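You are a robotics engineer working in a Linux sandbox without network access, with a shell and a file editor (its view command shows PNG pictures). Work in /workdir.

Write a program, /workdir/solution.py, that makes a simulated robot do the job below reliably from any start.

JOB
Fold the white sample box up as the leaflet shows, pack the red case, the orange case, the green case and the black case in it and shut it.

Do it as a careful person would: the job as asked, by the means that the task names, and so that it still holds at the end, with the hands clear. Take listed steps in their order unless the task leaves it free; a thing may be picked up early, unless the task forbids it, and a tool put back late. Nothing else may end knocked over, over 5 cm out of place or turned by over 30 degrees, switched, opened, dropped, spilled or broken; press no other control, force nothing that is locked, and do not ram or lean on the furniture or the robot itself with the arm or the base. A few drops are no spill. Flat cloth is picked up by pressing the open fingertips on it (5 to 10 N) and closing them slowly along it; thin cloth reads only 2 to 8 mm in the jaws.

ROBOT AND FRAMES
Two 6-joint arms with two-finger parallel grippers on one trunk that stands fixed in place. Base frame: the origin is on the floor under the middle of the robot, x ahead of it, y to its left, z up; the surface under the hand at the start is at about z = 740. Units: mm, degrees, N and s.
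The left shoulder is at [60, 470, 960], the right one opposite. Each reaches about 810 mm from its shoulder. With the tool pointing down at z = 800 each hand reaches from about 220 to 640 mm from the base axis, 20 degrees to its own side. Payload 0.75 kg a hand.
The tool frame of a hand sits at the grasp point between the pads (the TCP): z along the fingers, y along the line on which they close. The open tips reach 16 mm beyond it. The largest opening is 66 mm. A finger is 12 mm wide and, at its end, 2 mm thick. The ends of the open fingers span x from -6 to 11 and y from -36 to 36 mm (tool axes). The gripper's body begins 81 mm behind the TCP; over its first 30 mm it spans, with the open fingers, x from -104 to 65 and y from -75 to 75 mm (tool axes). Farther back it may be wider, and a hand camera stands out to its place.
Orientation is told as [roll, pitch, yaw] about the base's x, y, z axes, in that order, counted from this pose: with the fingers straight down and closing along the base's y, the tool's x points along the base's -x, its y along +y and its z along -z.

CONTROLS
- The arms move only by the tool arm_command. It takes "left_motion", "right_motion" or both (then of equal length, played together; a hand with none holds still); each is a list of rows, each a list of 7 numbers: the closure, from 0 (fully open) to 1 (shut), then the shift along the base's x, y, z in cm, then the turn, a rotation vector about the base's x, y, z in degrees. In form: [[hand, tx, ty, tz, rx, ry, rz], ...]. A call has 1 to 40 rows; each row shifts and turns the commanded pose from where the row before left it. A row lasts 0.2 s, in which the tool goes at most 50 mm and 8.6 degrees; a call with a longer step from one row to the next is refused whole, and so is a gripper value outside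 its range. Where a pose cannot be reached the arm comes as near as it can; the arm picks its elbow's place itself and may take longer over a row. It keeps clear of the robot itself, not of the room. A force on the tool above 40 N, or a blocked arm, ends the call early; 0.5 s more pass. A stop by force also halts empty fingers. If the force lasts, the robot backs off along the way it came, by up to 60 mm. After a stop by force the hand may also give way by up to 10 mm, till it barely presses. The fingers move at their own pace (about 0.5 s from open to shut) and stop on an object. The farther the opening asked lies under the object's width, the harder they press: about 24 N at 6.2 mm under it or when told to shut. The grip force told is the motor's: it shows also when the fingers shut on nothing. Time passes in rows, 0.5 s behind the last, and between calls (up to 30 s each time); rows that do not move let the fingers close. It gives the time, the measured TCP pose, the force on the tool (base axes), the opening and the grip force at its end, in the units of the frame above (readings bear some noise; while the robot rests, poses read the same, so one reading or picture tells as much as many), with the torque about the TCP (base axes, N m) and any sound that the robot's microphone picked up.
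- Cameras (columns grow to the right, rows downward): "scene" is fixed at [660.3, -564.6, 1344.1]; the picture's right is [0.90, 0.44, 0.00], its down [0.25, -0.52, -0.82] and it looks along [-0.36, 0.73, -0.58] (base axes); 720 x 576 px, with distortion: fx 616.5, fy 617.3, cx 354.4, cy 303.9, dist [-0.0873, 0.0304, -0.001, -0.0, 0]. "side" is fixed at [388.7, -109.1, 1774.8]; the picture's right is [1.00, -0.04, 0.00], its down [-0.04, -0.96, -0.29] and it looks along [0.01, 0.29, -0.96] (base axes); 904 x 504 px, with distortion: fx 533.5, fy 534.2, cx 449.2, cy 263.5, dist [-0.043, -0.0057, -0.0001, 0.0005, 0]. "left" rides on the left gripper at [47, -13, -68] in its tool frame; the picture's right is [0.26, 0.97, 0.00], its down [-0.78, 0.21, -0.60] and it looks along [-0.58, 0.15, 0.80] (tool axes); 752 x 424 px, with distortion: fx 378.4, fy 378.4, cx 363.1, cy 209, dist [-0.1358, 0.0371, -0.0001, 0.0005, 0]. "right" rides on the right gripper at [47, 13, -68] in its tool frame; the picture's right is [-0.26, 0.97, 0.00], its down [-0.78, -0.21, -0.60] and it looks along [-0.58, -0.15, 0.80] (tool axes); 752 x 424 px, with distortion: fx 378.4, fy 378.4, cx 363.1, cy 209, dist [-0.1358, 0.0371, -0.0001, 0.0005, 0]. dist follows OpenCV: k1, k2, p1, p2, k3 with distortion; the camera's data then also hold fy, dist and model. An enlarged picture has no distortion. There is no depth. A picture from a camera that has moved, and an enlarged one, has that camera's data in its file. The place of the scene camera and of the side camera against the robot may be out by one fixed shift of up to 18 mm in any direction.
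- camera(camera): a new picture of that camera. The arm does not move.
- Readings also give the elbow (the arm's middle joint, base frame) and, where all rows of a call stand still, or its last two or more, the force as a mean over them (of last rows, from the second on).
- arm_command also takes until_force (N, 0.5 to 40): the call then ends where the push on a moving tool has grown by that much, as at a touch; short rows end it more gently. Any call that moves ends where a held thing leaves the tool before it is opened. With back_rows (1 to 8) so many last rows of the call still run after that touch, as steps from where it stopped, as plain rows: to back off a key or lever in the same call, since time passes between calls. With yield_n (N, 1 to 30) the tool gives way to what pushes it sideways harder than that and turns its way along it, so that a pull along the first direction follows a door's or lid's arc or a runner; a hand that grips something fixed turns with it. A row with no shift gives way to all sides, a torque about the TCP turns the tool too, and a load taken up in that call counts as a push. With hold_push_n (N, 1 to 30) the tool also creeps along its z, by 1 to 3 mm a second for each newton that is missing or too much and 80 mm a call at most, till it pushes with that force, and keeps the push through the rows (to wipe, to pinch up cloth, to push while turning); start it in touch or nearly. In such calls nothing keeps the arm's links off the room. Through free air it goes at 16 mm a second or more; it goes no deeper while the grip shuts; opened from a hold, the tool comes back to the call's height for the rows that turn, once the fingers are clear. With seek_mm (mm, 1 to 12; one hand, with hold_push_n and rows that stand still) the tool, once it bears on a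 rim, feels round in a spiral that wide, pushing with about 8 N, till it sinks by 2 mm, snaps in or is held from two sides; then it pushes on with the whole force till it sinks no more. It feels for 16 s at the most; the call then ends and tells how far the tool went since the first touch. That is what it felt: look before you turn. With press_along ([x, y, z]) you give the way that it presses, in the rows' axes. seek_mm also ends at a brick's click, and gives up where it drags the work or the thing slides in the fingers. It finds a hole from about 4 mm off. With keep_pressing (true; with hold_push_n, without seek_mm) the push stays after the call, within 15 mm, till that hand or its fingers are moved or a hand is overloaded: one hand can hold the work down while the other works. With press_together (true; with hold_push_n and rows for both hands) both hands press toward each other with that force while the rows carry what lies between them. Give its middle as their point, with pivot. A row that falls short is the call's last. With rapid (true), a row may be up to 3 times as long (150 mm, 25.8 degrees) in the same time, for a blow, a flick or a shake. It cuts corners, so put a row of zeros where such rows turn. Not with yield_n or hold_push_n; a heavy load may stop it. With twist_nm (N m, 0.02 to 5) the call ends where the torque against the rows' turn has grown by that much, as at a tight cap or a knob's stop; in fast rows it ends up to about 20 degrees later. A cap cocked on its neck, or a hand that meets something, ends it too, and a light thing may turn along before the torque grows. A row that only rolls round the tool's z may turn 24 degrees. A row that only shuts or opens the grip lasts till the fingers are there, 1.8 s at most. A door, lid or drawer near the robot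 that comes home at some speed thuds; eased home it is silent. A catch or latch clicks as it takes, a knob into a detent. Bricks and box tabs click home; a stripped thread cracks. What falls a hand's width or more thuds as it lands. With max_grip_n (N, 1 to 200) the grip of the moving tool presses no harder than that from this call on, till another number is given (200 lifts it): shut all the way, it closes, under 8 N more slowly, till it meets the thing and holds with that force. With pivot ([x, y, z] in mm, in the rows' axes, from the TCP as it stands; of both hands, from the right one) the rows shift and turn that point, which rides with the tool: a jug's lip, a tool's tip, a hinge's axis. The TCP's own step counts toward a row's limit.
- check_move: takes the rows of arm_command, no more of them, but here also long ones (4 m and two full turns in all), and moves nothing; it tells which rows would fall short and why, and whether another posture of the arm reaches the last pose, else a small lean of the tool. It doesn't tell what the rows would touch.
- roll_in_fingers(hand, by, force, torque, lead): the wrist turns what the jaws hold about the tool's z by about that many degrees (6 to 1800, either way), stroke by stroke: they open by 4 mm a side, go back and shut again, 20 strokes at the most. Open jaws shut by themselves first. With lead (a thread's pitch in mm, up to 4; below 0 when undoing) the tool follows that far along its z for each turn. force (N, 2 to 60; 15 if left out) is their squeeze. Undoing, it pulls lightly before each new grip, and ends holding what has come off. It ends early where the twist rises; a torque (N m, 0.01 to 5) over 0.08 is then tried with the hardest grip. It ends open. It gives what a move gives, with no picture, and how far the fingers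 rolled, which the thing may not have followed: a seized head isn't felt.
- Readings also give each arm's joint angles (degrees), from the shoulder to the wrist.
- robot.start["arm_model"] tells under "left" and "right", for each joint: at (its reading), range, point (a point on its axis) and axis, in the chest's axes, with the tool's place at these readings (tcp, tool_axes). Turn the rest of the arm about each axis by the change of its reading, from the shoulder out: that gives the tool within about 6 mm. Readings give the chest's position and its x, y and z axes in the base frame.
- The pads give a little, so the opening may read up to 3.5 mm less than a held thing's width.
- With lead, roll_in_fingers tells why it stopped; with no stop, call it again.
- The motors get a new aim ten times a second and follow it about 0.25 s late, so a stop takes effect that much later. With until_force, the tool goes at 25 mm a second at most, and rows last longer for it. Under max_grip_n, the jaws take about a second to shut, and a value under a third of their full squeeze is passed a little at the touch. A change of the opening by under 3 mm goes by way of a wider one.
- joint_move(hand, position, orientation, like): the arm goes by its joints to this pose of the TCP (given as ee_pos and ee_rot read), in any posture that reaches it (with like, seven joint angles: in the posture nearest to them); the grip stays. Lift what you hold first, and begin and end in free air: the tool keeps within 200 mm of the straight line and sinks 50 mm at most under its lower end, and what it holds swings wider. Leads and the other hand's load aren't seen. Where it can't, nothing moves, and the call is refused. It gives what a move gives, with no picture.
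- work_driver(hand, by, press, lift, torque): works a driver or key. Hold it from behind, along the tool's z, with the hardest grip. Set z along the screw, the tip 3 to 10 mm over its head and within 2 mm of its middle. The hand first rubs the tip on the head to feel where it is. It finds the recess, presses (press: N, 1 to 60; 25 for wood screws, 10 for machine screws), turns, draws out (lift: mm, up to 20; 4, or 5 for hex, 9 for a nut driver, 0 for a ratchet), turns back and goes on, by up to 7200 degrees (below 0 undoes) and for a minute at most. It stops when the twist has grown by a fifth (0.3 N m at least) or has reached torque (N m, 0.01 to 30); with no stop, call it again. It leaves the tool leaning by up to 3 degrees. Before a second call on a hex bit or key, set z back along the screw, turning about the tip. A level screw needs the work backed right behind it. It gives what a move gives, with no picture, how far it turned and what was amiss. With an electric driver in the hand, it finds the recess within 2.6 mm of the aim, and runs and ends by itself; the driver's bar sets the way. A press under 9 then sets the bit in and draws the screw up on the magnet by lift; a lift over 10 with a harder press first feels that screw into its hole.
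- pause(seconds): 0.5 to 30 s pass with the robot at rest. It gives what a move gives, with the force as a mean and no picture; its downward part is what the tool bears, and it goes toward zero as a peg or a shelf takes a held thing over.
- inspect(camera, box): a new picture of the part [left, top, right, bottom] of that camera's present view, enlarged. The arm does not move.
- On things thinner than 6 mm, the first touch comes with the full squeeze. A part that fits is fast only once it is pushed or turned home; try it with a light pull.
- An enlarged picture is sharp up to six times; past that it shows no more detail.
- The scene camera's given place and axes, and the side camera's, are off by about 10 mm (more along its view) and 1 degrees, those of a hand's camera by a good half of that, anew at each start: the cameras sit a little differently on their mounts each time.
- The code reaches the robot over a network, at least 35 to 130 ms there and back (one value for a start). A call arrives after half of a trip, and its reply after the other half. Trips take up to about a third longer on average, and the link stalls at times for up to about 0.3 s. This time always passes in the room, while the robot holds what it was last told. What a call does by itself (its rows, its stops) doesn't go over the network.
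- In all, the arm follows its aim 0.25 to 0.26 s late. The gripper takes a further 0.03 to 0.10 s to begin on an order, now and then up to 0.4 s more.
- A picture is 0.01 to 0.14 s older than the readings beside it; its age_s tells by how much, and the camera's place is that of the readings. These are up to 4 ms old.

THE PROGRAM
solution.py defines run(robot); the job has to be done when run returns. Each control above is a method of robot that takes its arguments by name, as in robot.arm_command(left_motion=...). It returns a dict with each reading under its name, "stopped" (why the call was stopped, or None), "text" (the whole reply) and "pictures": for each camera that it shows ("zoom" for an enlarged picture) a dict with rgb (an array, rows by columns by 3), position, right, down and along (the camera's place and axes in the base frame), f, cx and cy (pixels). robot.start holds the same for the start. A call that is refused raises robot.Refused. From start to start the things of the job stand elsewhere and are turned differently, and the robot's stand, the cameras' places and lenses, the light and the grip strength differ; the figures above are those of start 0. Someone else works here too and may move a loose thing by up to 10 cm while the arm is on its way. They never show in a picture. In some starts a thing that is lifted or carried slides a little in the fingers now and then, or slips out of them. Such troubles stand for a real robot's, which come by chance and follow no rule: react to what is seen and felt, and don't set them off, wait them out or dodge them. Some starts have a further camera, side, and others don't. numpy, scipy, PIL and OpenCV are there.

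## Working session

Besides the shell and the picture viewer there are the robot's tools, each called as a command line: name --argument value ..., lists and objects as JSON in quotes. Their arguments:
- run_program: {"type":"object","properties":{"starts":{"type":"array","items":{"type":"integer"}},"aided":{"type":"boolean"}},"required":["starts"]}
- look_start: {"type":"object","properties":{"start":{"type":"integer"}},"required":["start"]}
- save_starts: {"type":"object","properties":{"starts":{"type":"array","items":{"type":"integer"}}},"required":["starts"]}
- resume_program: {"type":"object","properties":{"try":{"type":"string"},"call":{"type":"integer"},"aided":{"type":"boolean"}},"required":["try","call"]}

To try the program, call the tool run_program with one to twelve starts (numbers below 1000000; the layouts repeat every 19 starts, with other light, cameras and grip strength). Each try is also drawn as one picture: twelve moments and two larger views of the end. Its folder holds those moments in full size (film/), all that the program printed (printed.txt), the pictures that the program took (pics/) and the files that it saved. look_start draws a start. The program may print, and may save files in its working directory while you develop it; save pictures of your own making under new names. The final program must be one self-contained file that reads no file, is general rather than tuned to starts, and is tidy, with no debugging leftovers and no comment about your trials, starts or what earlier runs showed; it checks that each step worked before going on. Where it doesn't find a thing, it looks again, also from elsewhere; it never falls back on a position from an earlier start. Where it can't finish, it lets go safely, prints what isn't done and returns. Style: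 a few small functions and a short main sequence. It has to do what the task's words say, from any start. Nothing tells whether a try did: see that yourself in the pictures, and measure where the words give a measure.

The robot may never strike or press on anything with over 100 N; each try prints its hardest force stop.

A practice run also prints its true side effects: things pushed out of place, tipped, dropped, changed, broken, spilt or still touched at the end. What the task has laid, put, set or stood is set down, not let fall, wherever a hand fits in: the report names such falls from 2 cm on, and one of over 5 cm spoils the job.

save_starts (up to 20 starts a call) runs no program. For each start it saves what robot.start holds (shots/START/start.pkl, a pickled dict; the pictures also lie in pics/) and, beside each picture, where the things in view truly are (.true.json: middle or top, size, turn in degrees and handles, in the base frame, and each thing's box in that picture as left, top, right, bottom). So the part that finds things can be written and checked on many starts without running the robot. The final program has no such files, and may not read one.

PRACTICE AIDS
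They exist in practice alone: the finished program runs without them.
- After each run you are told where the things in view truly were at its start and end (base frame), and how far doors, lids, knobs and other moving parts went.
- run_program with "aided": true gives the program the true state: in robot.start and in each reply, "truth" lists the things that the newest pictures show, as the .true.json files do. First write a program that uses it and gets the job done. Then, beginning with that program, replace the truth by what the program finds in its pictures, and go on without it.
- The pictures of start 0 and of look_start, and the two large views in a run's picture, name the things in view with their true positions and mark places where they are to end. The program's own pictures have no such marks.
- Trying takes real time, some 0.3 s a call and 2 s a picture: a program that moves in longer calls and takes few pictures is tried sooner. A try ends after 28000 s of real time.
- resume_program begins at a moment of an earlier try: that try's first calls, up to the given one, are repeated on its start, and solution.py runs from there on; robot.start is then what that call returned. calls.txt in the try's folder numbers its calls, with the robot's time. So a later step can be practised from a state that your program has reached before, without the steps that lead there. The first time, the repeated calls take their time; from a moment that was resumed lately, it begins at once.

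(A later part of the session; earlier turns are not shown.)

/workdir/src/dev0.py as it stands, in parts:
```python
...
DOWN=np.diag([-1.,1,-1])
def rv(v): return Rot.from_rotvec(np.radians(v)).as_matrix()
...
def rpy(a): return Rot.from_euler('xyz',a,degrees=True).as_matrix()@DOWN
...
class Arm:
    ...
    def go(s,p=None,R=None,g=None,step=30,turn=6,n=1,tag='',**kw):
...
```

View /workdir/v/m.png

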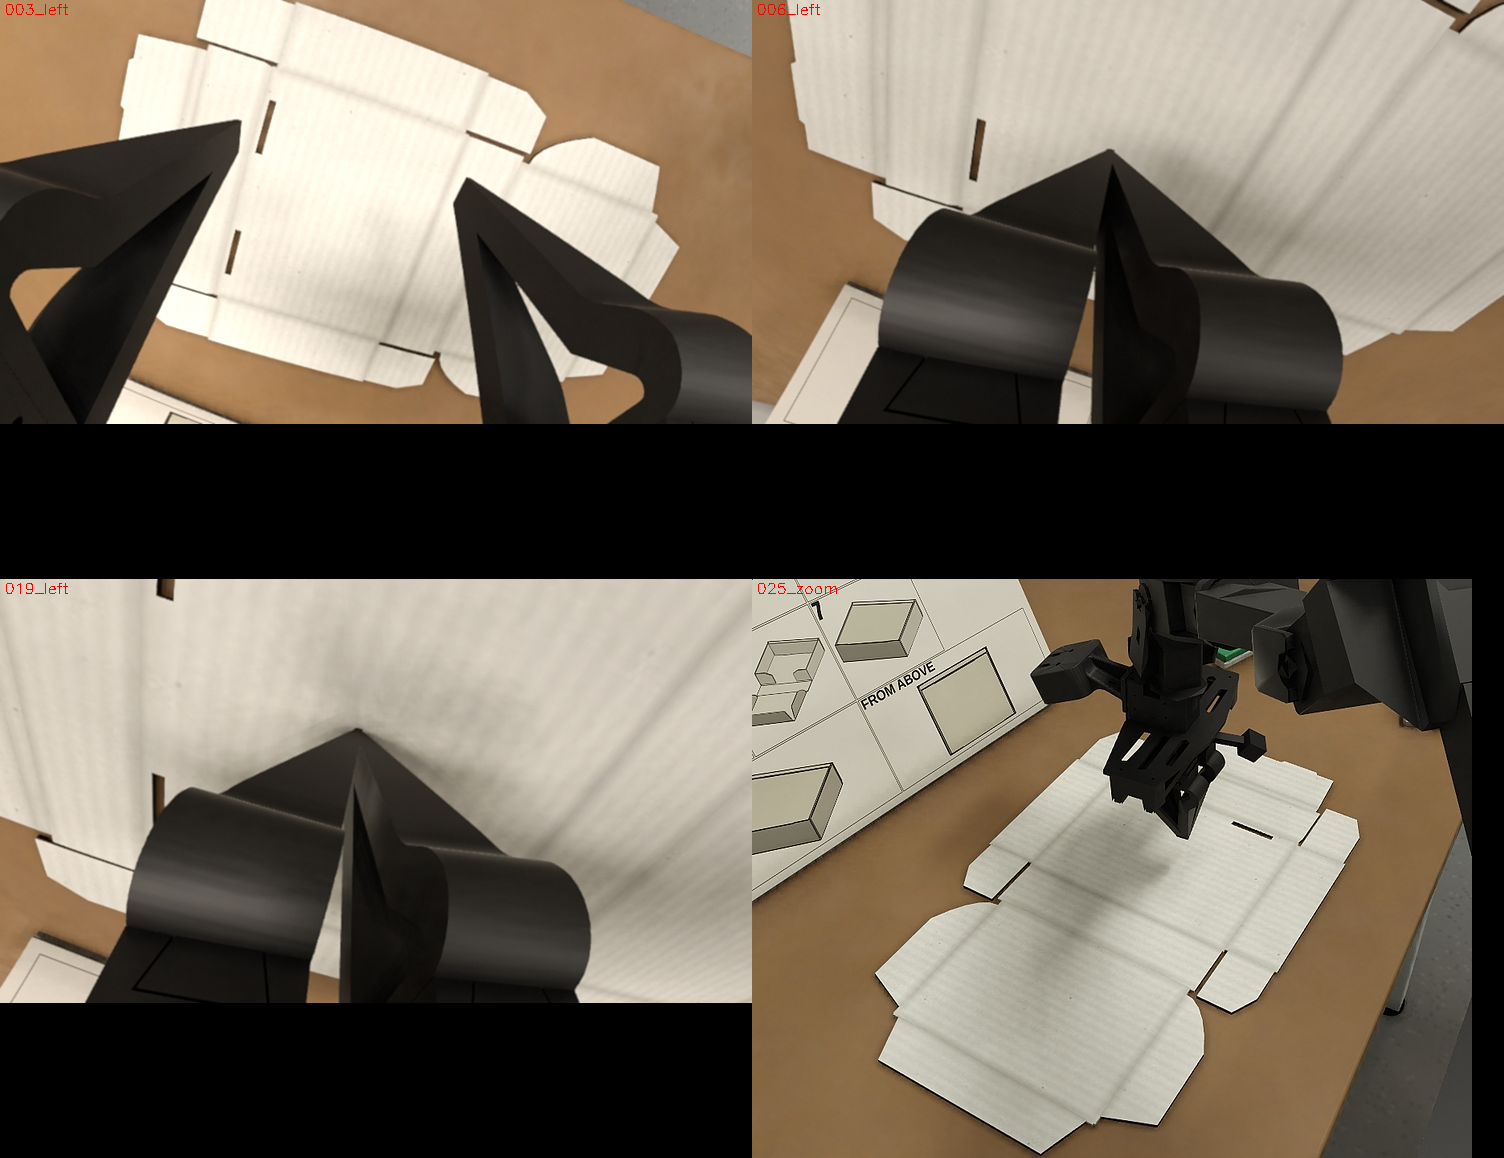

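```bash
cd /workdir; cat > src/kin0.py <<'E'
def Rx(a): return rv([a,0,0])
def Ry(a): return rv([0,a,0])
def Rz(a): return rv([0,0,a])
UP,FORE,HAND,KINK=305.94,300.,200.,11.31
def shoulder(side): return np.array([60.,470. if side=='left' else -470.,960.])
def fk(side,q):
    A=Rz(q[0]); B=A@Ry(q[1]+q[2]); R=B@Rz(q[3])@Ry(q[4])@Rz(q[5])
    return shoulder(side)+UP*(A@Ry(q[1]+KINK))[:,2]+FORE*B[:,2]+HAND*R[:,2],R
def wrap(a): return (a+180)%360-180
def ik(side,p,R,like=None):
    w=p-HAND*R[:,2]-shoulder(side); d=np.linalg.norm(w)
    if d>UP+FORE-0.5: return None
    a=np.degrees(np.arctan2(w[1],w[0])); el=np.degrees(np.arctan2(np.hypot(w[0],w[1]),w[2]))
    b=el-np.degrees(np.arccos((UP**2+d*d-FORE**2)/(2*UP*d))); c=el+np.degrees(np.arccos((FORE**2+d*d-UP**2)/(2*FORE*d)))
    M=(Rz(a)@Ry(c)).T@R
    q5=np.degrees(np.arccos(np.clip(M[2,2],-1,1))); q4=np.degrees(np.arctan2(M[1,2],M[0,2])); q6=np.degrees(np.arctan2(M[2,1],-M[2,0]))
    s=[np.array([a,b-KINK,c-b+KINK,q4,q5,q6]),np.array([a,b-KINK,c-b+KINK,wrap(q4+180),-q5,wrap(q6+180)])]
    return s[0] if like is None else min(s,key=lambda x:np.abs(wrap(x-like))[3:].sum())
def joints(side,r):
    q=np.array(r[side+'_joint angles'])[[0,1,3,4,5,6]]
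    return q*([-1,1,1,-1,1,-1] if side=='left' else 1)
E
cat > exp.py <<'E'
def run(robot):
    import sys; sys.stdout=open('log.txt','w')
    L,R=Arm(robot,'left'),Arm(robot,'right')
    rng=np.random.default_rng(1); D=[]
    def rec(A,pic):
        d=dict(side=A.side,cp=A.cp.copy(),cR=A.cR.copy(),p=A.p,R=A.R,q=joints(A.side,A.r),f=A.f,t=A.r[A.side+'_torque'])
        if pic:
            r=robot.camera(camera=A.side); d['pic']=r['pictures'][A.side]; d['truth']=r.get('truth'); d['w']=A.w
        D.append(d)
    for A,sg in ((L,1),(R,-1)):
        if A is R:
            L.go([330,200,980],rpy([0,0,0])); L.go([330,400,1000])
            R.go([380,-100,950],rpy([20,0,0]))
        n=0
        while n<22:
            p=np.array([rng.uniform(350,440),rng.uniform(-40,120),rng.uniform(830,900)])
            Rr=Rx(-sg*rng.uniform(-10,50))@Ry(rng.uniform(-25,20))@Rz(rng.uniform(-50,50))@DOWN
            q=ik(A.side,p,Rr)
            if q is None or q[1]>62 or q[4]<20 or q[2]<35: continue
            n+=1
            A.go(p,Rr); rec(A,True)
            for k in range(3):
                s=(25,8,3)[k]
                A.go(A.cp+rng.normal(size=3)*s*0.6,rv(rng.normal(size=3)*s/6)@A.cR,n=2); rec(A,False)
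            A.go(); rec(A,False)
            robot.pause(seconds=3); A.go(); rec(A,False)
    pickle.dump(D,open('cal.pkl','wb'))
E
cat src/dev0.py src/kin0.py exp.py > solution.py
```

```text
(no output)
```

run_program --starts '[13]' --aided true

```text
start 13: the program ran to its end; ended at 480 s after 355 calls; force stops 0; side effects: none; picture: runs/004_start13/film.png
truly, at the start (base frame, mm): white sample box middle [433.0, 68.0, 741.0], turned -3.0 degrees; case middle [297.0, -229.0, 748.0], turned 19.0 degrees; white sample box inside top [433.0, 69.0, 743.0], turned -3.0 degrees; case middle [434.0, -370.0, 748.0], turned 130.0 degrees; case middle [514.0, -237.0, 748.0], turned 159.0 degrees; case middle [422.0, -259.0, 748.0], turned -27.0 degrees; white sample box left side middle [325.0, 73.0, 741.0], turned to 0.0 degrees (shut 90.0, open 0.0); white sample box left front ear middle [321.0, -20.0, 741.0], turned to -0.0 degrees (shut 90.0, open 0.0); white sample box left back ear middle [330.0, 163.0, 741.0], turned to 0.0 degrees (shut 90.0, open 0.0); white sample box front wall middle [429.0, -23.0, 741.0], turned to -0.0 degrees (shut 90.0, open 0.0); white sample box wall top middle [428.0, -48.0, 741.0], turned to -0.0 degrees (shut 90.0, open 0.0); white sample box inner wall middle [426.0, -72.0, 741.0], turned to 0.0 degrees (shut 90.0, open 0.0); white sample box back wall middle [438.0, 158.0, 741.0], turned to -0.0 degrees (shut 90.0, open 0.0); white sample box left lid wing middle [344.0, 251.0, 741.0], turned to 0.0 degrees (shut 90.0, open 0.0); white sample box lid middle [442.0, 244.0, 741.0], turned to -0.0 degrees (shut 90.0, open 0.0); white sample box right side middle [541.0, 63.0, 741.0], turned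 to 0.0 degrees (shut 90.0, open 0.0)
truly, at the end (base frame, mm): white sample box middle [432.0, 64.0, 742.0], turned -3.0 degrees; case middle [297.0, -229.0, 748.0], turned 19.0 degrees; white sample box inside top [432.0, 65.0, 743.0], turned -3.0 degrees; case middle [434.0, -370.0, 748.0], turned 130.0 degrees; case middle [514.0, -237.0, 748.0], turned 159.0 degrees; case middle [422.0, -259.0, 748.0], turned -27.0 degrees; white sample box front wall middle [428.0, -27.0, 742.0], turned to 0.0 degrees (shut 90.0, open 0.0); white sample box wall top middle [426.0, -52.0, 742.0], turned to -0.0 degrees (shut 90.0, open 0.0); white sample box left side middle [324.0, 69.0, 742.0], turned to 0.0 degrees (shut 90.0, open 0.0); white sample box inner wall middle [425.0, -76.0, 742.0], turned to -0.0 degrees (shut 90.0, open 0.0); white sample box left front ear middle [320.0, -24.0, 742.0], turned to 0.0 degrees (shut 90.0, open 0.0); white sample box right side middle [540.0, 58.0, 742.0], turned to 0.0 degrees (shut 90.0, open 0.0); white sample box back wall middle [437.0, 154.0, 742.0], turned to -0.0 degrees (shut 90.0, open 0.0); white sample box right front ear middle [535.0, -34.0, 742.0], turned to 0.0 degrees (shut 90.0, open 0.0); white sample box left back ear middle [329.0, 159.0, 742.0], turned to -0.0 degrees (shut 90.0, open 0.0); white sample box right back ear middle [544.0, 148.0, 742.0], turned to -0.0 degrees (shut 90.0, open 0.0)
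truly, parts that move: white sample box left side turns from 90 (shut) to 0 (open) degrees: 0 at the start, 0 to 0 on the way, 0 at the end; white sample box left front ear turns from 90 (shut) to 0 (open) degrees: -0 at the start, -0 to -0 on the way, 0 at the end; white sample box left back ear turns from 90 (shut) to 0 (open) degrees: 0 at the start, 0 to 0 on the way, -0 at the end; white sample box front wall turns from 90 (shut) to 0 (open) degrees: -0 at the start, -0 to -0 on the way, 0 at the end; white sample box wall top turns from 90 (shut) to 0 (open) degrees: -0 at the start, -0 to -0 on the way, -0 at the end; white sample box inner wall turns from 90 (shut) to 0 (open) degrees: 0 at the start, 0 to 0 on the way, -0 at the end; white sample box back wall turns from 90 (shut) to 0 (open) degrees: -0 at the start, -0 to -0 on the way, -0 at the end; white sample box left lid wing turns from 90 (shut) to 0 (open) degrees: 0 at the start, 0 to 0 on the way, 0 at the end
```

```bash
cd /workdir; d=$(ls -d runs/* | tail -1); echo $d; grep -v 'stop None' $d/log.txt | head; cat > an.py <<E
exec(open('src/dev0.py').read()); exec(open('src/kin0.py').read())
np.set_printoptions(precision=2)
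D=pickle.load(open('$d/cal.pkl','rb'))
prev=None
for i,d in enumerate(D[:30]):
    p,R=fk(d['side'],d['q']); q=ik(d['side'],d['p'],d['R'],d['q']); c=ik(d['side'],d['cp'],d['cR'],d['q'])
    if prev is not None: print(i%6,'dc',c-prev[1],'dq',q-prev[0],'e',q-c, (q-d['q']).round(1) if i%6==0 else '')
    prev=q,c
E
python3 an.py
```

```text
runs/004_start13
1 dc [-0.71 -2.94  3.02 -0.63 -2.63 -1.27] dq [-0.38 -0.87  2.72 -0.86 -2.02 -0.88] e [ 0.5   0.55  0.73 -0.93  0.94  0.89] 
2 dc [-0.55 -0.01  0.13  1.04 -0.6  -0.87] dq [-0.51 -0.14  0.21  0.34 -0.57 -0.63] e [ 0.55  0.42  0.81 -1.63  0.96  1.13] 
3 dc [-0.17 -0.09  0.12  0.03 -0.05 -0.95] dq [-0.18 -0.04  0.14  0.53 -0.32 -0.84] e [ 0.54  0.47  0.83 -1.13  0.69  1.24] 
4 dc [0. 0. 0. 0. 0. 0.] dq [ 0.02 -0.01 -0.02  0.16  0.07 -0.07] e [ 0.56  0.47  0.81 -0.97  0.76  1.17] 
5 dc [0. 0. 0. 0. 0. 0.] dq [-0.03 -0.03 -0.06  0.17 -0.02 -0.22] e [ 0.53  0.43  0.74 -0.79  0.73  0.95] 
0 dc [ -12.52   11.5   -38.96  104.96   25.27 -151.42] dq [ -13.05    9.52  -37.7   106.51   23.7  -152.68] e [ 0.   -1.55  2.    0.76 -0.84 -0.31] [-0.  -0.1  0.2  0.1 -0.  -0.2]
1 dc [  5.04  -0.58   3.21 -10.06   1.34   7.02] dq [ 4.65  0.26  2.16 -9.56  1.53  6.19] e [-0.39 -0.71  0.95  1.26 -0.65 -1.14] 
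2 dc [ 0.17  1.52 -1.08 -0.4  -0.23  2.03] dq [ 0.21  0.85 -0.29 -0.53  0.26  1.78] e [-0.35 -1.38  1.74  1.13 -0.16 -1.38] 
3 dc [-0.09  0.02  0.34 -0.05 -0.35 -0.09] dq [ 0.03 -0.03  0.   -0.   -0.18  0.13] e [-0.24 -1.42  1.41  1.17  0.02 -1.16] 
4 dc [0. 0. 0. 0. 0. 0.] dq [-0.   -0.03  0.07  0.02 -0.14 -0.02] e [-0.24 -1.45  1.48  1.19 -0.12 -1.18] 
5 dc [0. 0. 0. 0. 0. 0.] dq [-0.01  0.1  -0.09  0.   -0.01 -0.01] e [-0.25 -1.36  1.39  1.19 -0.13 -1.19] 
0 dc [ -1.29   5.61  -9.71 -50.41   5.68  82.13] dq [ -0.73   5.63  -9.06 -51.97   5.07  83.14] e [ 0.32 -1.34  2.04 -0.37 -0.74 -0.18] [ 0.  -0.1  0.1 -0.   0.  -0. ]
1 dc [-0.57 -3.7   7.27 -5.19 -7.24  8.34] dq [-0.53 -0.88  5.9  -5.63 -6.35  8.76] e [ 0.36  1.48  0.68 -0.81  0.15  0.24] 
2 dc [ 0.13 -1.41  3.02 -4.2  -2.09  2.91] dq [-0.02 -1.26  2.92 -4.13 -2.12  3.02] e [ 0.21  1.63  0.58 -0.74  0.12  0.34] 
3 dc [-0.07  0.21 -0.7   0.43  0.64 -0.87] dq [-0.01 -0.15  0.11 -0.12  0.14 -0.23] e [ 0.27  1.26  1.39 -1.29 -0.38  0.98] 
4 dc [0. 0. 0. 0. 0. 0.] dq [ 0.01  0.02 -0.1   0.08  0.12 -0.03] e [ 0.28  1.28  1.29 -1.22 -0.26  0.95] 
5 dc [0. 0. 0. 0. 0. 0.] dq [-0.03 -0.11 -0.12  0.05  0.03 -0.12] e [ 0.25  1.17  1.16 -1.17 -0.23  0.83] 
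0 dc [  4.88   5.96 -19.29  47.68  31.75  -7.32] dq [  5.06   3.35 -18.48  47.37  31.67  -7.72] e [ 0.43 -1.44  1.97 -1.48 -0.31  0.43] [ 0.  -0.1  0.1 -0.  -0.1  0. ]
1 dc [ 0.6  -6.83 10.43 -2.38 -5.39  0.42] dq [ 0.5  -4.4   9.19 -1.61 -4.71  0.21] e [ 0.34  0.98  0.73 -0.71  0.37  0.22] 
2 dc [ 0.5  -0.73  1.01  0.05 -0.8  -0.78] dq [ 0.36 -0.73  1.02 -0.07 -0.88 -0.24] e [ 0.2   0.98  0.75 -0.84  0.29  0.75] 
3 dc [-0.07 -0.72  1.34 -0.73 -0.83  0.68] dq [ 0.03 -0.8   1.31 -0.75 -0.74  0.18] e [ 0.3   0.91  0.71 -0.86  0.38  0.26] 
4 dc [0. 0. 0. 0. 0. 0.] dq [ 0.   -0.03  0.04 -0.   -0.01  0.  ] e [ 0.31  0.87  0.75 -0.86  0.37  0.26] 
5 dc [0. 0. 0. 0. 0. 0.] dq [ 0.06 -0.11  0.12 -0.11 -0.03 -0.01] e [ 0.36  0.76  0.87 -0.97  0.34  0.25] 
0 dc [ -4.99   5.67 -10.14   5.55  -5.02  -2.97] dq [-4.63  3.73 -9.38  5.16 -5.37 -2.41] e [ 0.73 -1.19  1.64 -1.35 -0.    0.81] [ 0.  -0.2  0.2  0.  -0.1 -0. ]
1 dc [ 1.31 -7.73 14.39 -3.71 -7.7   4.54] dq [ 0.61 -5.37 12.88 -3.11 -7.05  3.67] e [ 0.03  1.18  0.13 -0.76  0.64 -0.05] 
2 dc [ 0.89  0.62 -0.91 -1.63  0.61  2.82] dq [ 1.07 -0.08  0.13 -1.73 -0.03  3.13] e [ 0.21  0.48  1.17 -0.86 -0.    0.27] 
3 dc [ 0.69 -0.45  1.58 -1.41 -1.72  0.33] dq [ 0.61 -0.05  0.62 -1.39 -1.04  0.52] e [ 0.13  0.88  0.22 -0.84  0.69  0.45] 
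4 dc [0. 0. 0. 0. 0. 0.] dq [ 0.1  -0.04  0.2  -0.05 -0.04  0.13] e [ 0.23  0.85  0.42 -0.88  0.64  0.58] 
5 dc [0. 0. 0. 0. 0. 0.] dq [ 0.08 -0.1   0.14 -0.12 -0.05  0.05] e [ 0.31  0.74  0.56 -1.    0.6   0.63] 
```

```bash
cd /workdir; cat > an.py <<E
exec(open('src/dev0.py').read()); exec(open('src/kin0.py').read())
np.set_printoptions(precision=2)
D=pickle.load(open('runs/004_start13/cal.pkl','rb'))
for side in ('left','right'):
    S=[d for d in D if d['side']==side]
    Q=np.array([ik(side,d['p'],d['R'],d['q']) for d in S]); 
    C=np.array([(lambda c: c if c is not None else np.full(6,np.nan))(ik(side,d['cp'],d['cR'],d['q'])) for d in S])
    dq=np.diff(Q,axis=0); E=(Q-C)[1:]; k=np.arange(1,len(S))%6; Q=Q[1:]
    def grav(q):
        A=Rz(q[0]); B=A@Ry(q[1]+q[2]); R=B@Rz(q[3])@Ry(q[4])@Rz(q[5]); n=A[:,1]; n5=(B@Rz(q[3]))[:,1]
        t=lambda ax,v: ax@np.cross(v,[0,0,-1])
        return np.sin(np.radians(q[1]+KINK)),np.sin(np.radians(q[1]+q[2])),t(n,R[:,2]),t(B[:,2],R[:,2]),t(n5,R[:,2]),t(R[:,2],-R[:,0])
    G=np.array([grav(q) for q in Q])
    for j,cols in enumerate([[],[0,1,2],[1,2],[3],[4],[5]]):
        m=(k>=1)&(k<=3)&(abs(dq[:,j])>0.7)&np.isfinite(E[:,j])
        for cc in ([],cols):
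            X=np.c_[np.sign(dq[m,j]),np.ones(m.sum()),G[m][:,cc]]
            w=np.linalg.lstsq(X,E[m,j],rcond=None)[0]
            print(side,j,m.sum(),w,'res %.2f'%np.std(X@w-E[m,j]),end=' | ')
        print()
    print([ (d['truth'][0]['centre'][:2]) for d in S if 'truth' in d and d['truth'] and d['truth'][0]['name']=='white sample box'])
E
python3 an.py
```

```text
left 0 18 [-0.26  0.02] res 0.31 | left 0 18 [-0.26  0.02] res 0.31 | 
left 1 27 [-1.68 -0.8 ] res 0.66 | left 1 27 [-1.8  -6.78  0.65  5.66  2.45] res 0.57 | 
left 2 37 [-1.46  2.42] res 1.08 | left 2 37 [-1.45  7.88 -5.34 -3.78] res 0.91 | 
left 3 40 [-0.28 -0.58] res 0.73 | left 3 40 [-0.37 -0.31 -1.42] res 0.65 | 
left 4 42 [-0.85 -0.76] res 0.80 | left 4 42 [-0.84 -0.77 -0.45] res 0.80 | 
left 5 41 [-0.37  0.21] res 0.68 | left 5 41 [-0.44 -0.18 -1.05] res 0.62 | 
[[433.0, 68.0], [433.0, 68.0], [433.0, 68.0], [433.0, 68.0], [433.0, 68.0], [433.0, 68.0], [433.0, 68.0], [433.0, 68.0], [433.0, 68.0], [433.0, 68.0], [433.0, 68.0], [433.0, 68.0], [433.0, 68.0], [433.0, 68.0], [433.0, 68.0], [433.0, 68.0], [433.0, 68.0], [433.0, 68.0], [433.0, 68.0], [433.0, 68.0], [433.0, 68.0], [433.0, 68.0]]Traceback (most recent call last):
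  File "/workdir/an.py", line 6, in <module>
    Q=np.array([ik(side,d['p'],d['R'],d['q']) for d in S]);
ValueError: setting an array element with a sequence. The requested array has an inhomogeneous shape after 1 dimensions. The detected shape was (132,) + inhomogeneous part.
```

```bash
cd /workdir; grep -v 'stop None' runs/004_start13/log.txt | head -5; awk 'NR%6==1' runs/004_start13/log.txt | cut -c1-130 | head -50; python3 - <<E
import pickle
D=pickle.load(open('runs/004_start13/cal.pkl','rb'))
print([ [t['centre'][:2] for t in d['truth'] if t['name']=='white sample box'] for d in D[132:] if 'truth' in d])
E
```

```text
 left cmd [396.1 112.1 840.1] err [-1.9  1.9  8.4] rerr [-0.8 -0.4  0.2] f [ 0.9 -2.   5.5] w 66.0 stop None t 2.7 []
 left cmd [436.5  76.  867.9] err [-2.3  5.2  4.2] rerr [ 0.  -0.7 -0.2] f [-9.2 12.9 -0.1] w 66.0 stop None t 13.7 []
 left cmd [367.2 -27.  889.9] err [-0.6  5.7  2.1] rerr [0.1 0.4 1.1] f [-12.   12.7   1.9] w 66.0 stop None t 25.2 []
 left cmd [424.4 101.7 876.2] err [-5.   3.   4.3] rerr [-1.   1.1  0.4] f [-15.9  13.3  -1.6] w 66.0 stop None t 35.9 []
 left cmd [428.1  61.1 886.7] err [-2.3  6.   2.9] rerr [-0.6  1.1  0.3] f [-7.1  9.1  0.7] w 66.0 stop None t 45.8 []
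 left cmd [359.9  -7.5 849.9] err [-1.9  4.8  1.2] rerr [-0.4 -0.1 -0.4] f [-10.6  15.2   0.6] w 66.0 stop None t 56.3 []
 left cmd [366.9  22.8 846.2] err [ -6.3   3.3 -12.8] rerr [1.7 0.2 0.4] f [  9.7 -12.6  -6.1] w 66.0 stop None t 67.6 []
 left cmd [439.9   1.9 889.4] err [-3.1  1.3  1.7] rerr [-0.4  0.3  1.2] f [-17.7  16.   -0.8] w 66.0 stop None t 78.3 []
 left cmd [356.8 114.1 867.8] err [-4.6  1.7 -6.3] rerr [ 0.4  1.  -0.1] f [10.2 -8.  -5.2] w 66.0 stop None t 88.7 []
 left cmd [435.9  87.4 877. ] err [-5.2  2.3  4.9] rerr [-0.4  1.7  0.5] f [-14.9   6.9   0.9] w 66.0 stop None t 99.8 []
 left cmd [424.4 -30.1 836.5] err [-4.2  5.3  3.8] rerr [-0.4  0.9  0.4] f [-13.7  11.4   4.7] w 66.0 stop None t 110.1 []
 left cmd [435.2  15.9 882.9] err [-2.6  3.4  4.5] rerr [-0.8  0.7 -0.3] f [-13.7  22.1  -2.4] w 66.0 stop None t 121.5 []
 left cmd [422.5   2.8 849.8] err [-3.1  0.4  7.6] rerr [-0.9  0.2  0.2] f [ 2.2 -2.7  4.5] w 66.0 stop None t 132.6 []
 left cmd [383.9  59.7 864.9] err [-3.1  3.3  5.3] rerr [-0.9  1.   0.4] f [-16.1  19.5  -1.1] w 66.0 stop None t 143.5 []
 left cmd [382.2 111.2 886.9] err [-4.5  1.5 -5.3] rerr [ 0.2  0.6 -0.5] f [ 9.9 -7.3 -6.4] w 66.0 stop None t 155.5 []
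 left cmd [414.   -5.3 852.5] err [-4.9  7.8  4.2] rerr [-0.9  0.2  0.6] f [-11.1  12.5   1.5] w 66.0 stop None t 165.8 []
 left cmd [398.  -14.7 849.3] err [-3.2  7.   2.1] rerr [ 0.2 -0.5  0.4] f [-8.3 11.1  2.1] w 66.0 stop None t 176.8 []
 left cmd [364.2  81.2 851.9] err [ -8.3   4.4 -11.6] rerr [1.4 0.4 0. ] f [ 10.8 -13.1  -3.6] w 66.0 stop None t 186.7 []
 left cmd [420.  108.7 891.1] err [-5.8  3.2  4.9] rerr [-0.3 -0.5  0.4] f [-15.8  14.6  -0.9] w 66.0 stop None t 197.2 []
 left cmd [393.6  35.4 891. ] err [-2.9  4.7  2.8] rerr [-0.7  0.3  0.1] f [-11.9  16.8  -1.7] w 66.0 stop None t 207.0 []
 left cmd [410.8  75.1 870.2] err [-3.9  2.  -7.6] rerr [0.3 1.5 0.1] f [10.4 -9.1 -3.3] w 66.0 stop None t 218.0 []
 left cmd [398.8  39.5 844.5] err [-3.   6.2  3.1] rerr [-1.   0.3  0.5] f [-13.9  13.8   1.3] w 66.0 stop None t 228.3 []
 left cmd [330. 200. 980.] err [ 0.  -2.7 -2.4] rerr [-0.4  0.6 -0.2] f [  9.3 -10.4   0.4] w 66.0 stop None t 238.8 []
 right cmd [366.7  46.  855. ] err [ -3.5  -8.7 -22.6] rerr [-2.7  0.4 -0.6] f [-1.6 -6.  -5.6] w 65.9 stop None t 249.0 []
 right cmd [335.3 -14.  888.6] err [ -4.6  -4.1 -18. ] rerr [-3.   1.6 -0.5] f [ 3.9  5.7 -5.8] w 65.9 stop None t 259.5 []
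 right cmd [441.8  42.8 844.9] err [-1.4 -5.2 -3.9] rerr [-1.   0.2 -0.3] f [-16.  -21.    0.2] w 65.9 stop None t 269.6 []
 right cmd [385.9   8.7 839.6] err [ -2.1  -5.2 -10.5] rerr [-1.4  0.3 -0.6] f [-8.6 -9.1 -1.1] w 65.9 stop None t 279.7 []
 right cmd [399.7 -16.7 880.6] err [ -1.1  -3.7 -19.5] rerr [-2.2  1.1 -0.5] f [15.6 14.5 -5.2] w 65.9 stop None t 289.9 []
 right cmd [417.3 -15.1 885.5] err [ -4.3  -3.5 -24.1] rerr [-1.5  1.4  0.2] f [ 4.8  7.6 -5.8] w 65.9 stop None t 302.1 []
 right cmd [352.2  55.6 857.7] err [ 1.3 -3.9 -2.8] rerr [-0.6 -0.3 -0.1] f [ -5.2 -12.8   0.9] w 65.9 stop None t 312.5 []
 right cmd [366.  -54.4 820. ] err [ -1.5  -3.3 -10. ] rerr [-0.9  0.7 -0.4] f [ 9.8  6.6 -5.6] w 65.9 stop None t 323.3 []
 right cmd [417.1  11.2 803.2] err [ -4.2  -3.7 -19.8] rerr [-1.2  1.4 -0.7] f [17.5 13.1 -8.4] w 65.5 stop None t 333.2 []
 right cmd [402.3 -41.7 881. ] err [ -0.8  -5.8 -19.9] rerr [-1.4  1.6 -0.2] f [16.5 11.6 -4.1] w 66.3 stop None t 343.3 []
 right cmd [358.2 -40.1 864.2] err [ -3.3  -3.4 -18.5] rerr [-2.8  0.3  0.1] f [10.9 17.4 -2.5] w 66.3 stop None t 354.9 []
 right cmd [354.8 -20.6 899.2] err [ -4.4  -2.9 -12.3] rerr [-0.7  1.  -0.5] f [-7.7 -6.5 -4.4] w 66.3 stop None t 367.0 []
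 right cmd [386.8  66.5 897.6] err [-3.8 -2.6 -6.6] rerr [-1.4  0.1 -0.3] f [-13.9 -22.8  -3.3] w 66.3 stop None t 379.1 []
 right cmd [398.1  22.1 849.6] err [ -3.3  -3.7 -11.7] rerr [-1.1  0.3 -0.3] f [7.2 9.6 0.7] w 66.3 stop None t 389.8 []
 right cmd [324.2  99.4 881.6] err [ -3.4  -3.2 -18.3] rerr [-2.4  0.1 -0.1] f [ -5.3 -16.   -5.6] w 66.3 stop None t 400.1 []
 right cmd [399.5  -6.4 878.7] err [ -2.4  -3.1 -23.1] rerr [-1.6  1.4 -0.3] f [10.3 12.7 -5.3] w 66.3 stop None t 411.6 []
 right cmd [427.5   9.3 847. ] err [-2.9 -2.6 -3.4] rerr [-0.4  0.1 -0.2] f [-22.7 -24.6  -1.3] w 66.3 stop None t 421.3 []
 right cmd [363.1 -43.8 883.7] err [ -2.   -5.1 -17.1] rerr [-1.4  1.1 -0.1] f [-3.5 -6.6 -5.6] w 66.3 stop None t 431.5 []
 right cmd [454.2  76.  891.5] err [-11.9 -11.7 -31.5] rerr [-1.9  1.6 -1. ] f [22.2 22.6 -3.5] w 66.3 stop None t 443.2 []
 right cmd [438.2   7.1 858.3] err [-11.   -8.8  -3.4] rerr [-0.4 -0.1 -0.5] f [-10.1 -11.2   1.7] w 66.3 stop None t 453.4 []
 right cmd [389.3  60.3 862.2] err [-12.5 -11.6 -19.8] rerr [-1.2  0.9 -0. ] f [ 4.5  8.1 -2.9] w 66.3 stop None t 464.0 []
 right cmd [428.9  36.5 894.9] err [-12.3 -10.4 -13.2] rerr [-0.7  1.4 -1.3] f [-12.1 -11.1  -1.3] w 66.3 stop None t 474.6 []
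[[[433.0, 68.0]], [[433.0, 68.0]], [[433.0, 68.0]], [[433.0, 68.0]], [[433.0, 68.0]], [[433.0, 68.0]], [[433.0, 68.0]], [[433.0, 68.0]], [[433.0, 68.0]], [[432.0, 64.0]], [[432.0, 64.0]], [[432.0, 64.0]], [[432.0, 64.0]], [[432.0, 64.0]], [[432.0, 64.0]], [[432.0, 64.0]], [[432.0, 64.0]], [[432.0, 64.0]], [[432.0, 64.0]], [[432.0, 64.0]], [[432.0, 64.0]], [[432.0, 64.0]]]
```

```bash
cd /workdir; cat > rect.py <<'E'
import json,numpy as np,cv2
from scipy.optimize import least_squares
from scipy.ndimage import gaussian_filter,map_coordinates
im=cv2.imread('runs/002_start14/pics/005_zoom.png'); c=json.load(open('runs/002_start14/pics/005_zoom.json'))
a=np.radians(-22.3); C=np.array([424,57,743.])
R=np.array([[np.cos(a),-np.sin(a),0],[np.sin(a),np.cos(a),0],[0,0,1]])
def px(u,v):
    P=np.array([-160+u/3,300-v/3,0])@R.T+C-np.array(c['position']); z=P@c['along']
    return [c['f']*(P@c['right'])/z+c['cx'],c['f']*(P@c['down'])/z+c['cy']]
src=np.array([(-86.5,69),(86.5,69),(-86.5,-69),(86.5,-69),(-82,239.8),(82,239.8)],'f8')
dst=np.array([px(*p) for p in [(269,638),(806,632),(263,1064),(802,1060),(289,104),(803,96)]])
H=cv2.findHomography(src,dst)[0]
s=4; xs=np.arange(-140,140,1/s); ys=np.arange(290,-175,-1/s); X,Y=np.meshgrid(xs,ys)
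def warp(H):
    P=np.stack([X,Y,1+0*X],-1)@H.T
    return cv2.remap(im,(P[...,0]/P[...,2]).astype('f4'),(P[...,1]/P[...,2]).astype('f4'),cv2.INTER_CUBIC)
for it in range(3):
    o=warp(H); g=o[...,0].astype('f4'); rows=[]
    def valley(horiz,v,lo,hi):
        t=np.arange(-4,4.01,.25); u=np.arange(lo,hi,.5); T,U=np.meshgrid(t,u)
        x,y=(U,v+T) if horiz else (v+T,U)
        p=map_coordinates(g,[(290-y)*s,(x+140)*s],order=1).mean(0); p=p-np.linspace(p[0],p[-1],len(p)); w=np.maximum(-p-0.3*(-p).max(),0)
        return v+(w*t).sum()/w.sum()
    obs=[]
    for v in (69,-69,112.1,239.8):
        for lo in (-70,-15,40): obs.append((1,v,lo+15,valley(1,v,lo,lo+30)))
    for v in (-86.5,86.5):
        for lo in (-55,20): obs.append((0,v,lo+15,valley(0,v,lo,lo+30)))
    for v in (-81.8,81.8):
        for lo in (130,190): obs.append((0,v,lo+15,valley(0,v,lo,lo+30)))
    def res(h):
        M=np.eye(3)+np.append(h,0).reshape(3,3)*np.array([[1,1,100],[1,1,100],[.01,.01,0]]); r=[]
        for hz,v,u,m in obs:
            p=M@([u,m,1] if hz else [m,u,1]); r.append(p[hz]/p[2]-v)
        res.M=M; return r
    f=least_squares(res,np.zeros(8)); print(np.round(res(f.x),2)); H=H@np.linalg.inv(res.M)
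o=warp(H); cv2.imwrite('v/rect.png',o)
m=(o[...,0]>105).astype('u1')
cs,_=cv2.findContours(m,cv2.RETR_LIST,cv2.CHAIN_APPROX_NONE)
for k in cs:
    if cv2.contourArea(k)>500:
        p=cv2.approxPolyDP(k,2.2,True)[:,0]; print(len(p),' '.join('(%.1f,%.1f)'%(u/s-140,290-v/s) for u,v in p))
E
python3 rect.py
```

```text
[-0.04  0.17  0.25 -0.07  0.3  -0.23 -0.3   0.12 -0.33 -0.02  0.28 -0.14
 -0.03 -0.1   0.2  -0.21  0.14 -0.01  0.05 -0.04]
[-0.16  0.07  0.17  0.45 -0.54  0.26 -0.31  0.12 -0.32  0.03  0.33 -0.1
 -0.16 -0.17  0.34 -0.16  0.21  0.14 -0.01 -0.19]/workdir/rect.py:23: RuntimeWarning: invalid value encountered in scalar divide
  return v+(w*t).sum()/w.sum()
Traceback (most recent call last):
  File "/workdir/rect.py", line 36, in <module>
    f=least_squares(res,np.zeros(8)); print(np.round(res(f.x),2)); H=H@np.linalg.inv(res.M)
ValueError: Residuals are not finite in the initial point.
```

```bash
cd /workdir; sed -i 's/for it in range(3)/for it in range(1)/' rect.py; python3 rect.py
```

```text
[-0.04  0.17  0.25 -0.07  0.3  -0.23 -0.3   0.12 -0.33 -0.02  0.28 -0.14
 -0.03 -0.1   0.2  -0.21  0.14 -0.01  0.05 -0.04]
6 (29.2,-60.0) (30.8,-59.2) (66.0,-59.5) (66.5,-64.0) (64.8,-64.8) (29.8,-64.8)
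7 (-65.8,-60.0) (-64.0,-59.2) (-30.0,-59.2) (-28.5,-59.8) (-28.5,-64.0) (-29.5,-64.8) (-65.5,-64.5)
85 (-64.5,275.5) (-76.2,241.5) (-77.2,240.5) (-81.0,240.8) (-82.8,239.2) (-82.8,234.0) (-84.2,232.8) (-116.2,220.2) (-116.0,157.2) (-110.2,145.8) (-102.0,132.8) (-95.5,125.8) (-87.8,120.5) (-82.5,119.5) (-82.0,113.8) (-82.8,112.8) (-85.8,112.8) (-85.8,69.8) (-87.5,66.0) (-89.8,66.2) (-89.5,116.8) (-117.0,116.8) (-126.8,97.0) (-126.8,67.2) (-128.8,66.2) (-129.0,-66.0) (-127.0,-66.5) (-126.8,-101.5) (-117.0,-120.8) (-89.5,-120.8) (-89.8,-71.2) (-89.5,-66.5) (-87.2,-66.2) (-87.2,-69.0) (-86.2,-69.0) (-87.5,-74.8) (-87.5,-113.0) (-83.2,-113.0) (-80.2,-159.2) (-64.8,-159.2) (-62.8,-162.2) (-31.8,-162.2) (-29.5,-159.2) (30.5,-159.2) (32.5,-162.5) (63.2,-162.5) (65.5,-159.5) (80.8,-159.5) (83.8,-113.5) (86.5,-113.0) (87.0,-113.8) (88.2,-111.8) (88.2,-74.5) (86.8,-70.2) (87.0,-66.8) (90.0,-66.5) (90.2,-121.2) (117.8,-121.2) (127.8,-101.5) (127.5,-67.0) (129.5,-66.0) (129.8,-41.5) (129.5,65.8) (127.2,66.8) (127.8,96.8) (117.8,116.8) (90.5,116.8) (90.2,66.8) (87.0,65.8) (86.2,69.2) (86.5,112.8) (82.2,113.0) (82.8,119.2) (89.5,120.8) (95.5,124.8) (102.0,131.5) (110.0,143.2) (117.0,157.2) (117.0,220.5) (82.8,233.8) (82.2,240.2) (77.5,240.2) (76.8,241.2) (71.8,258.2) (65.2,275.5)
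```

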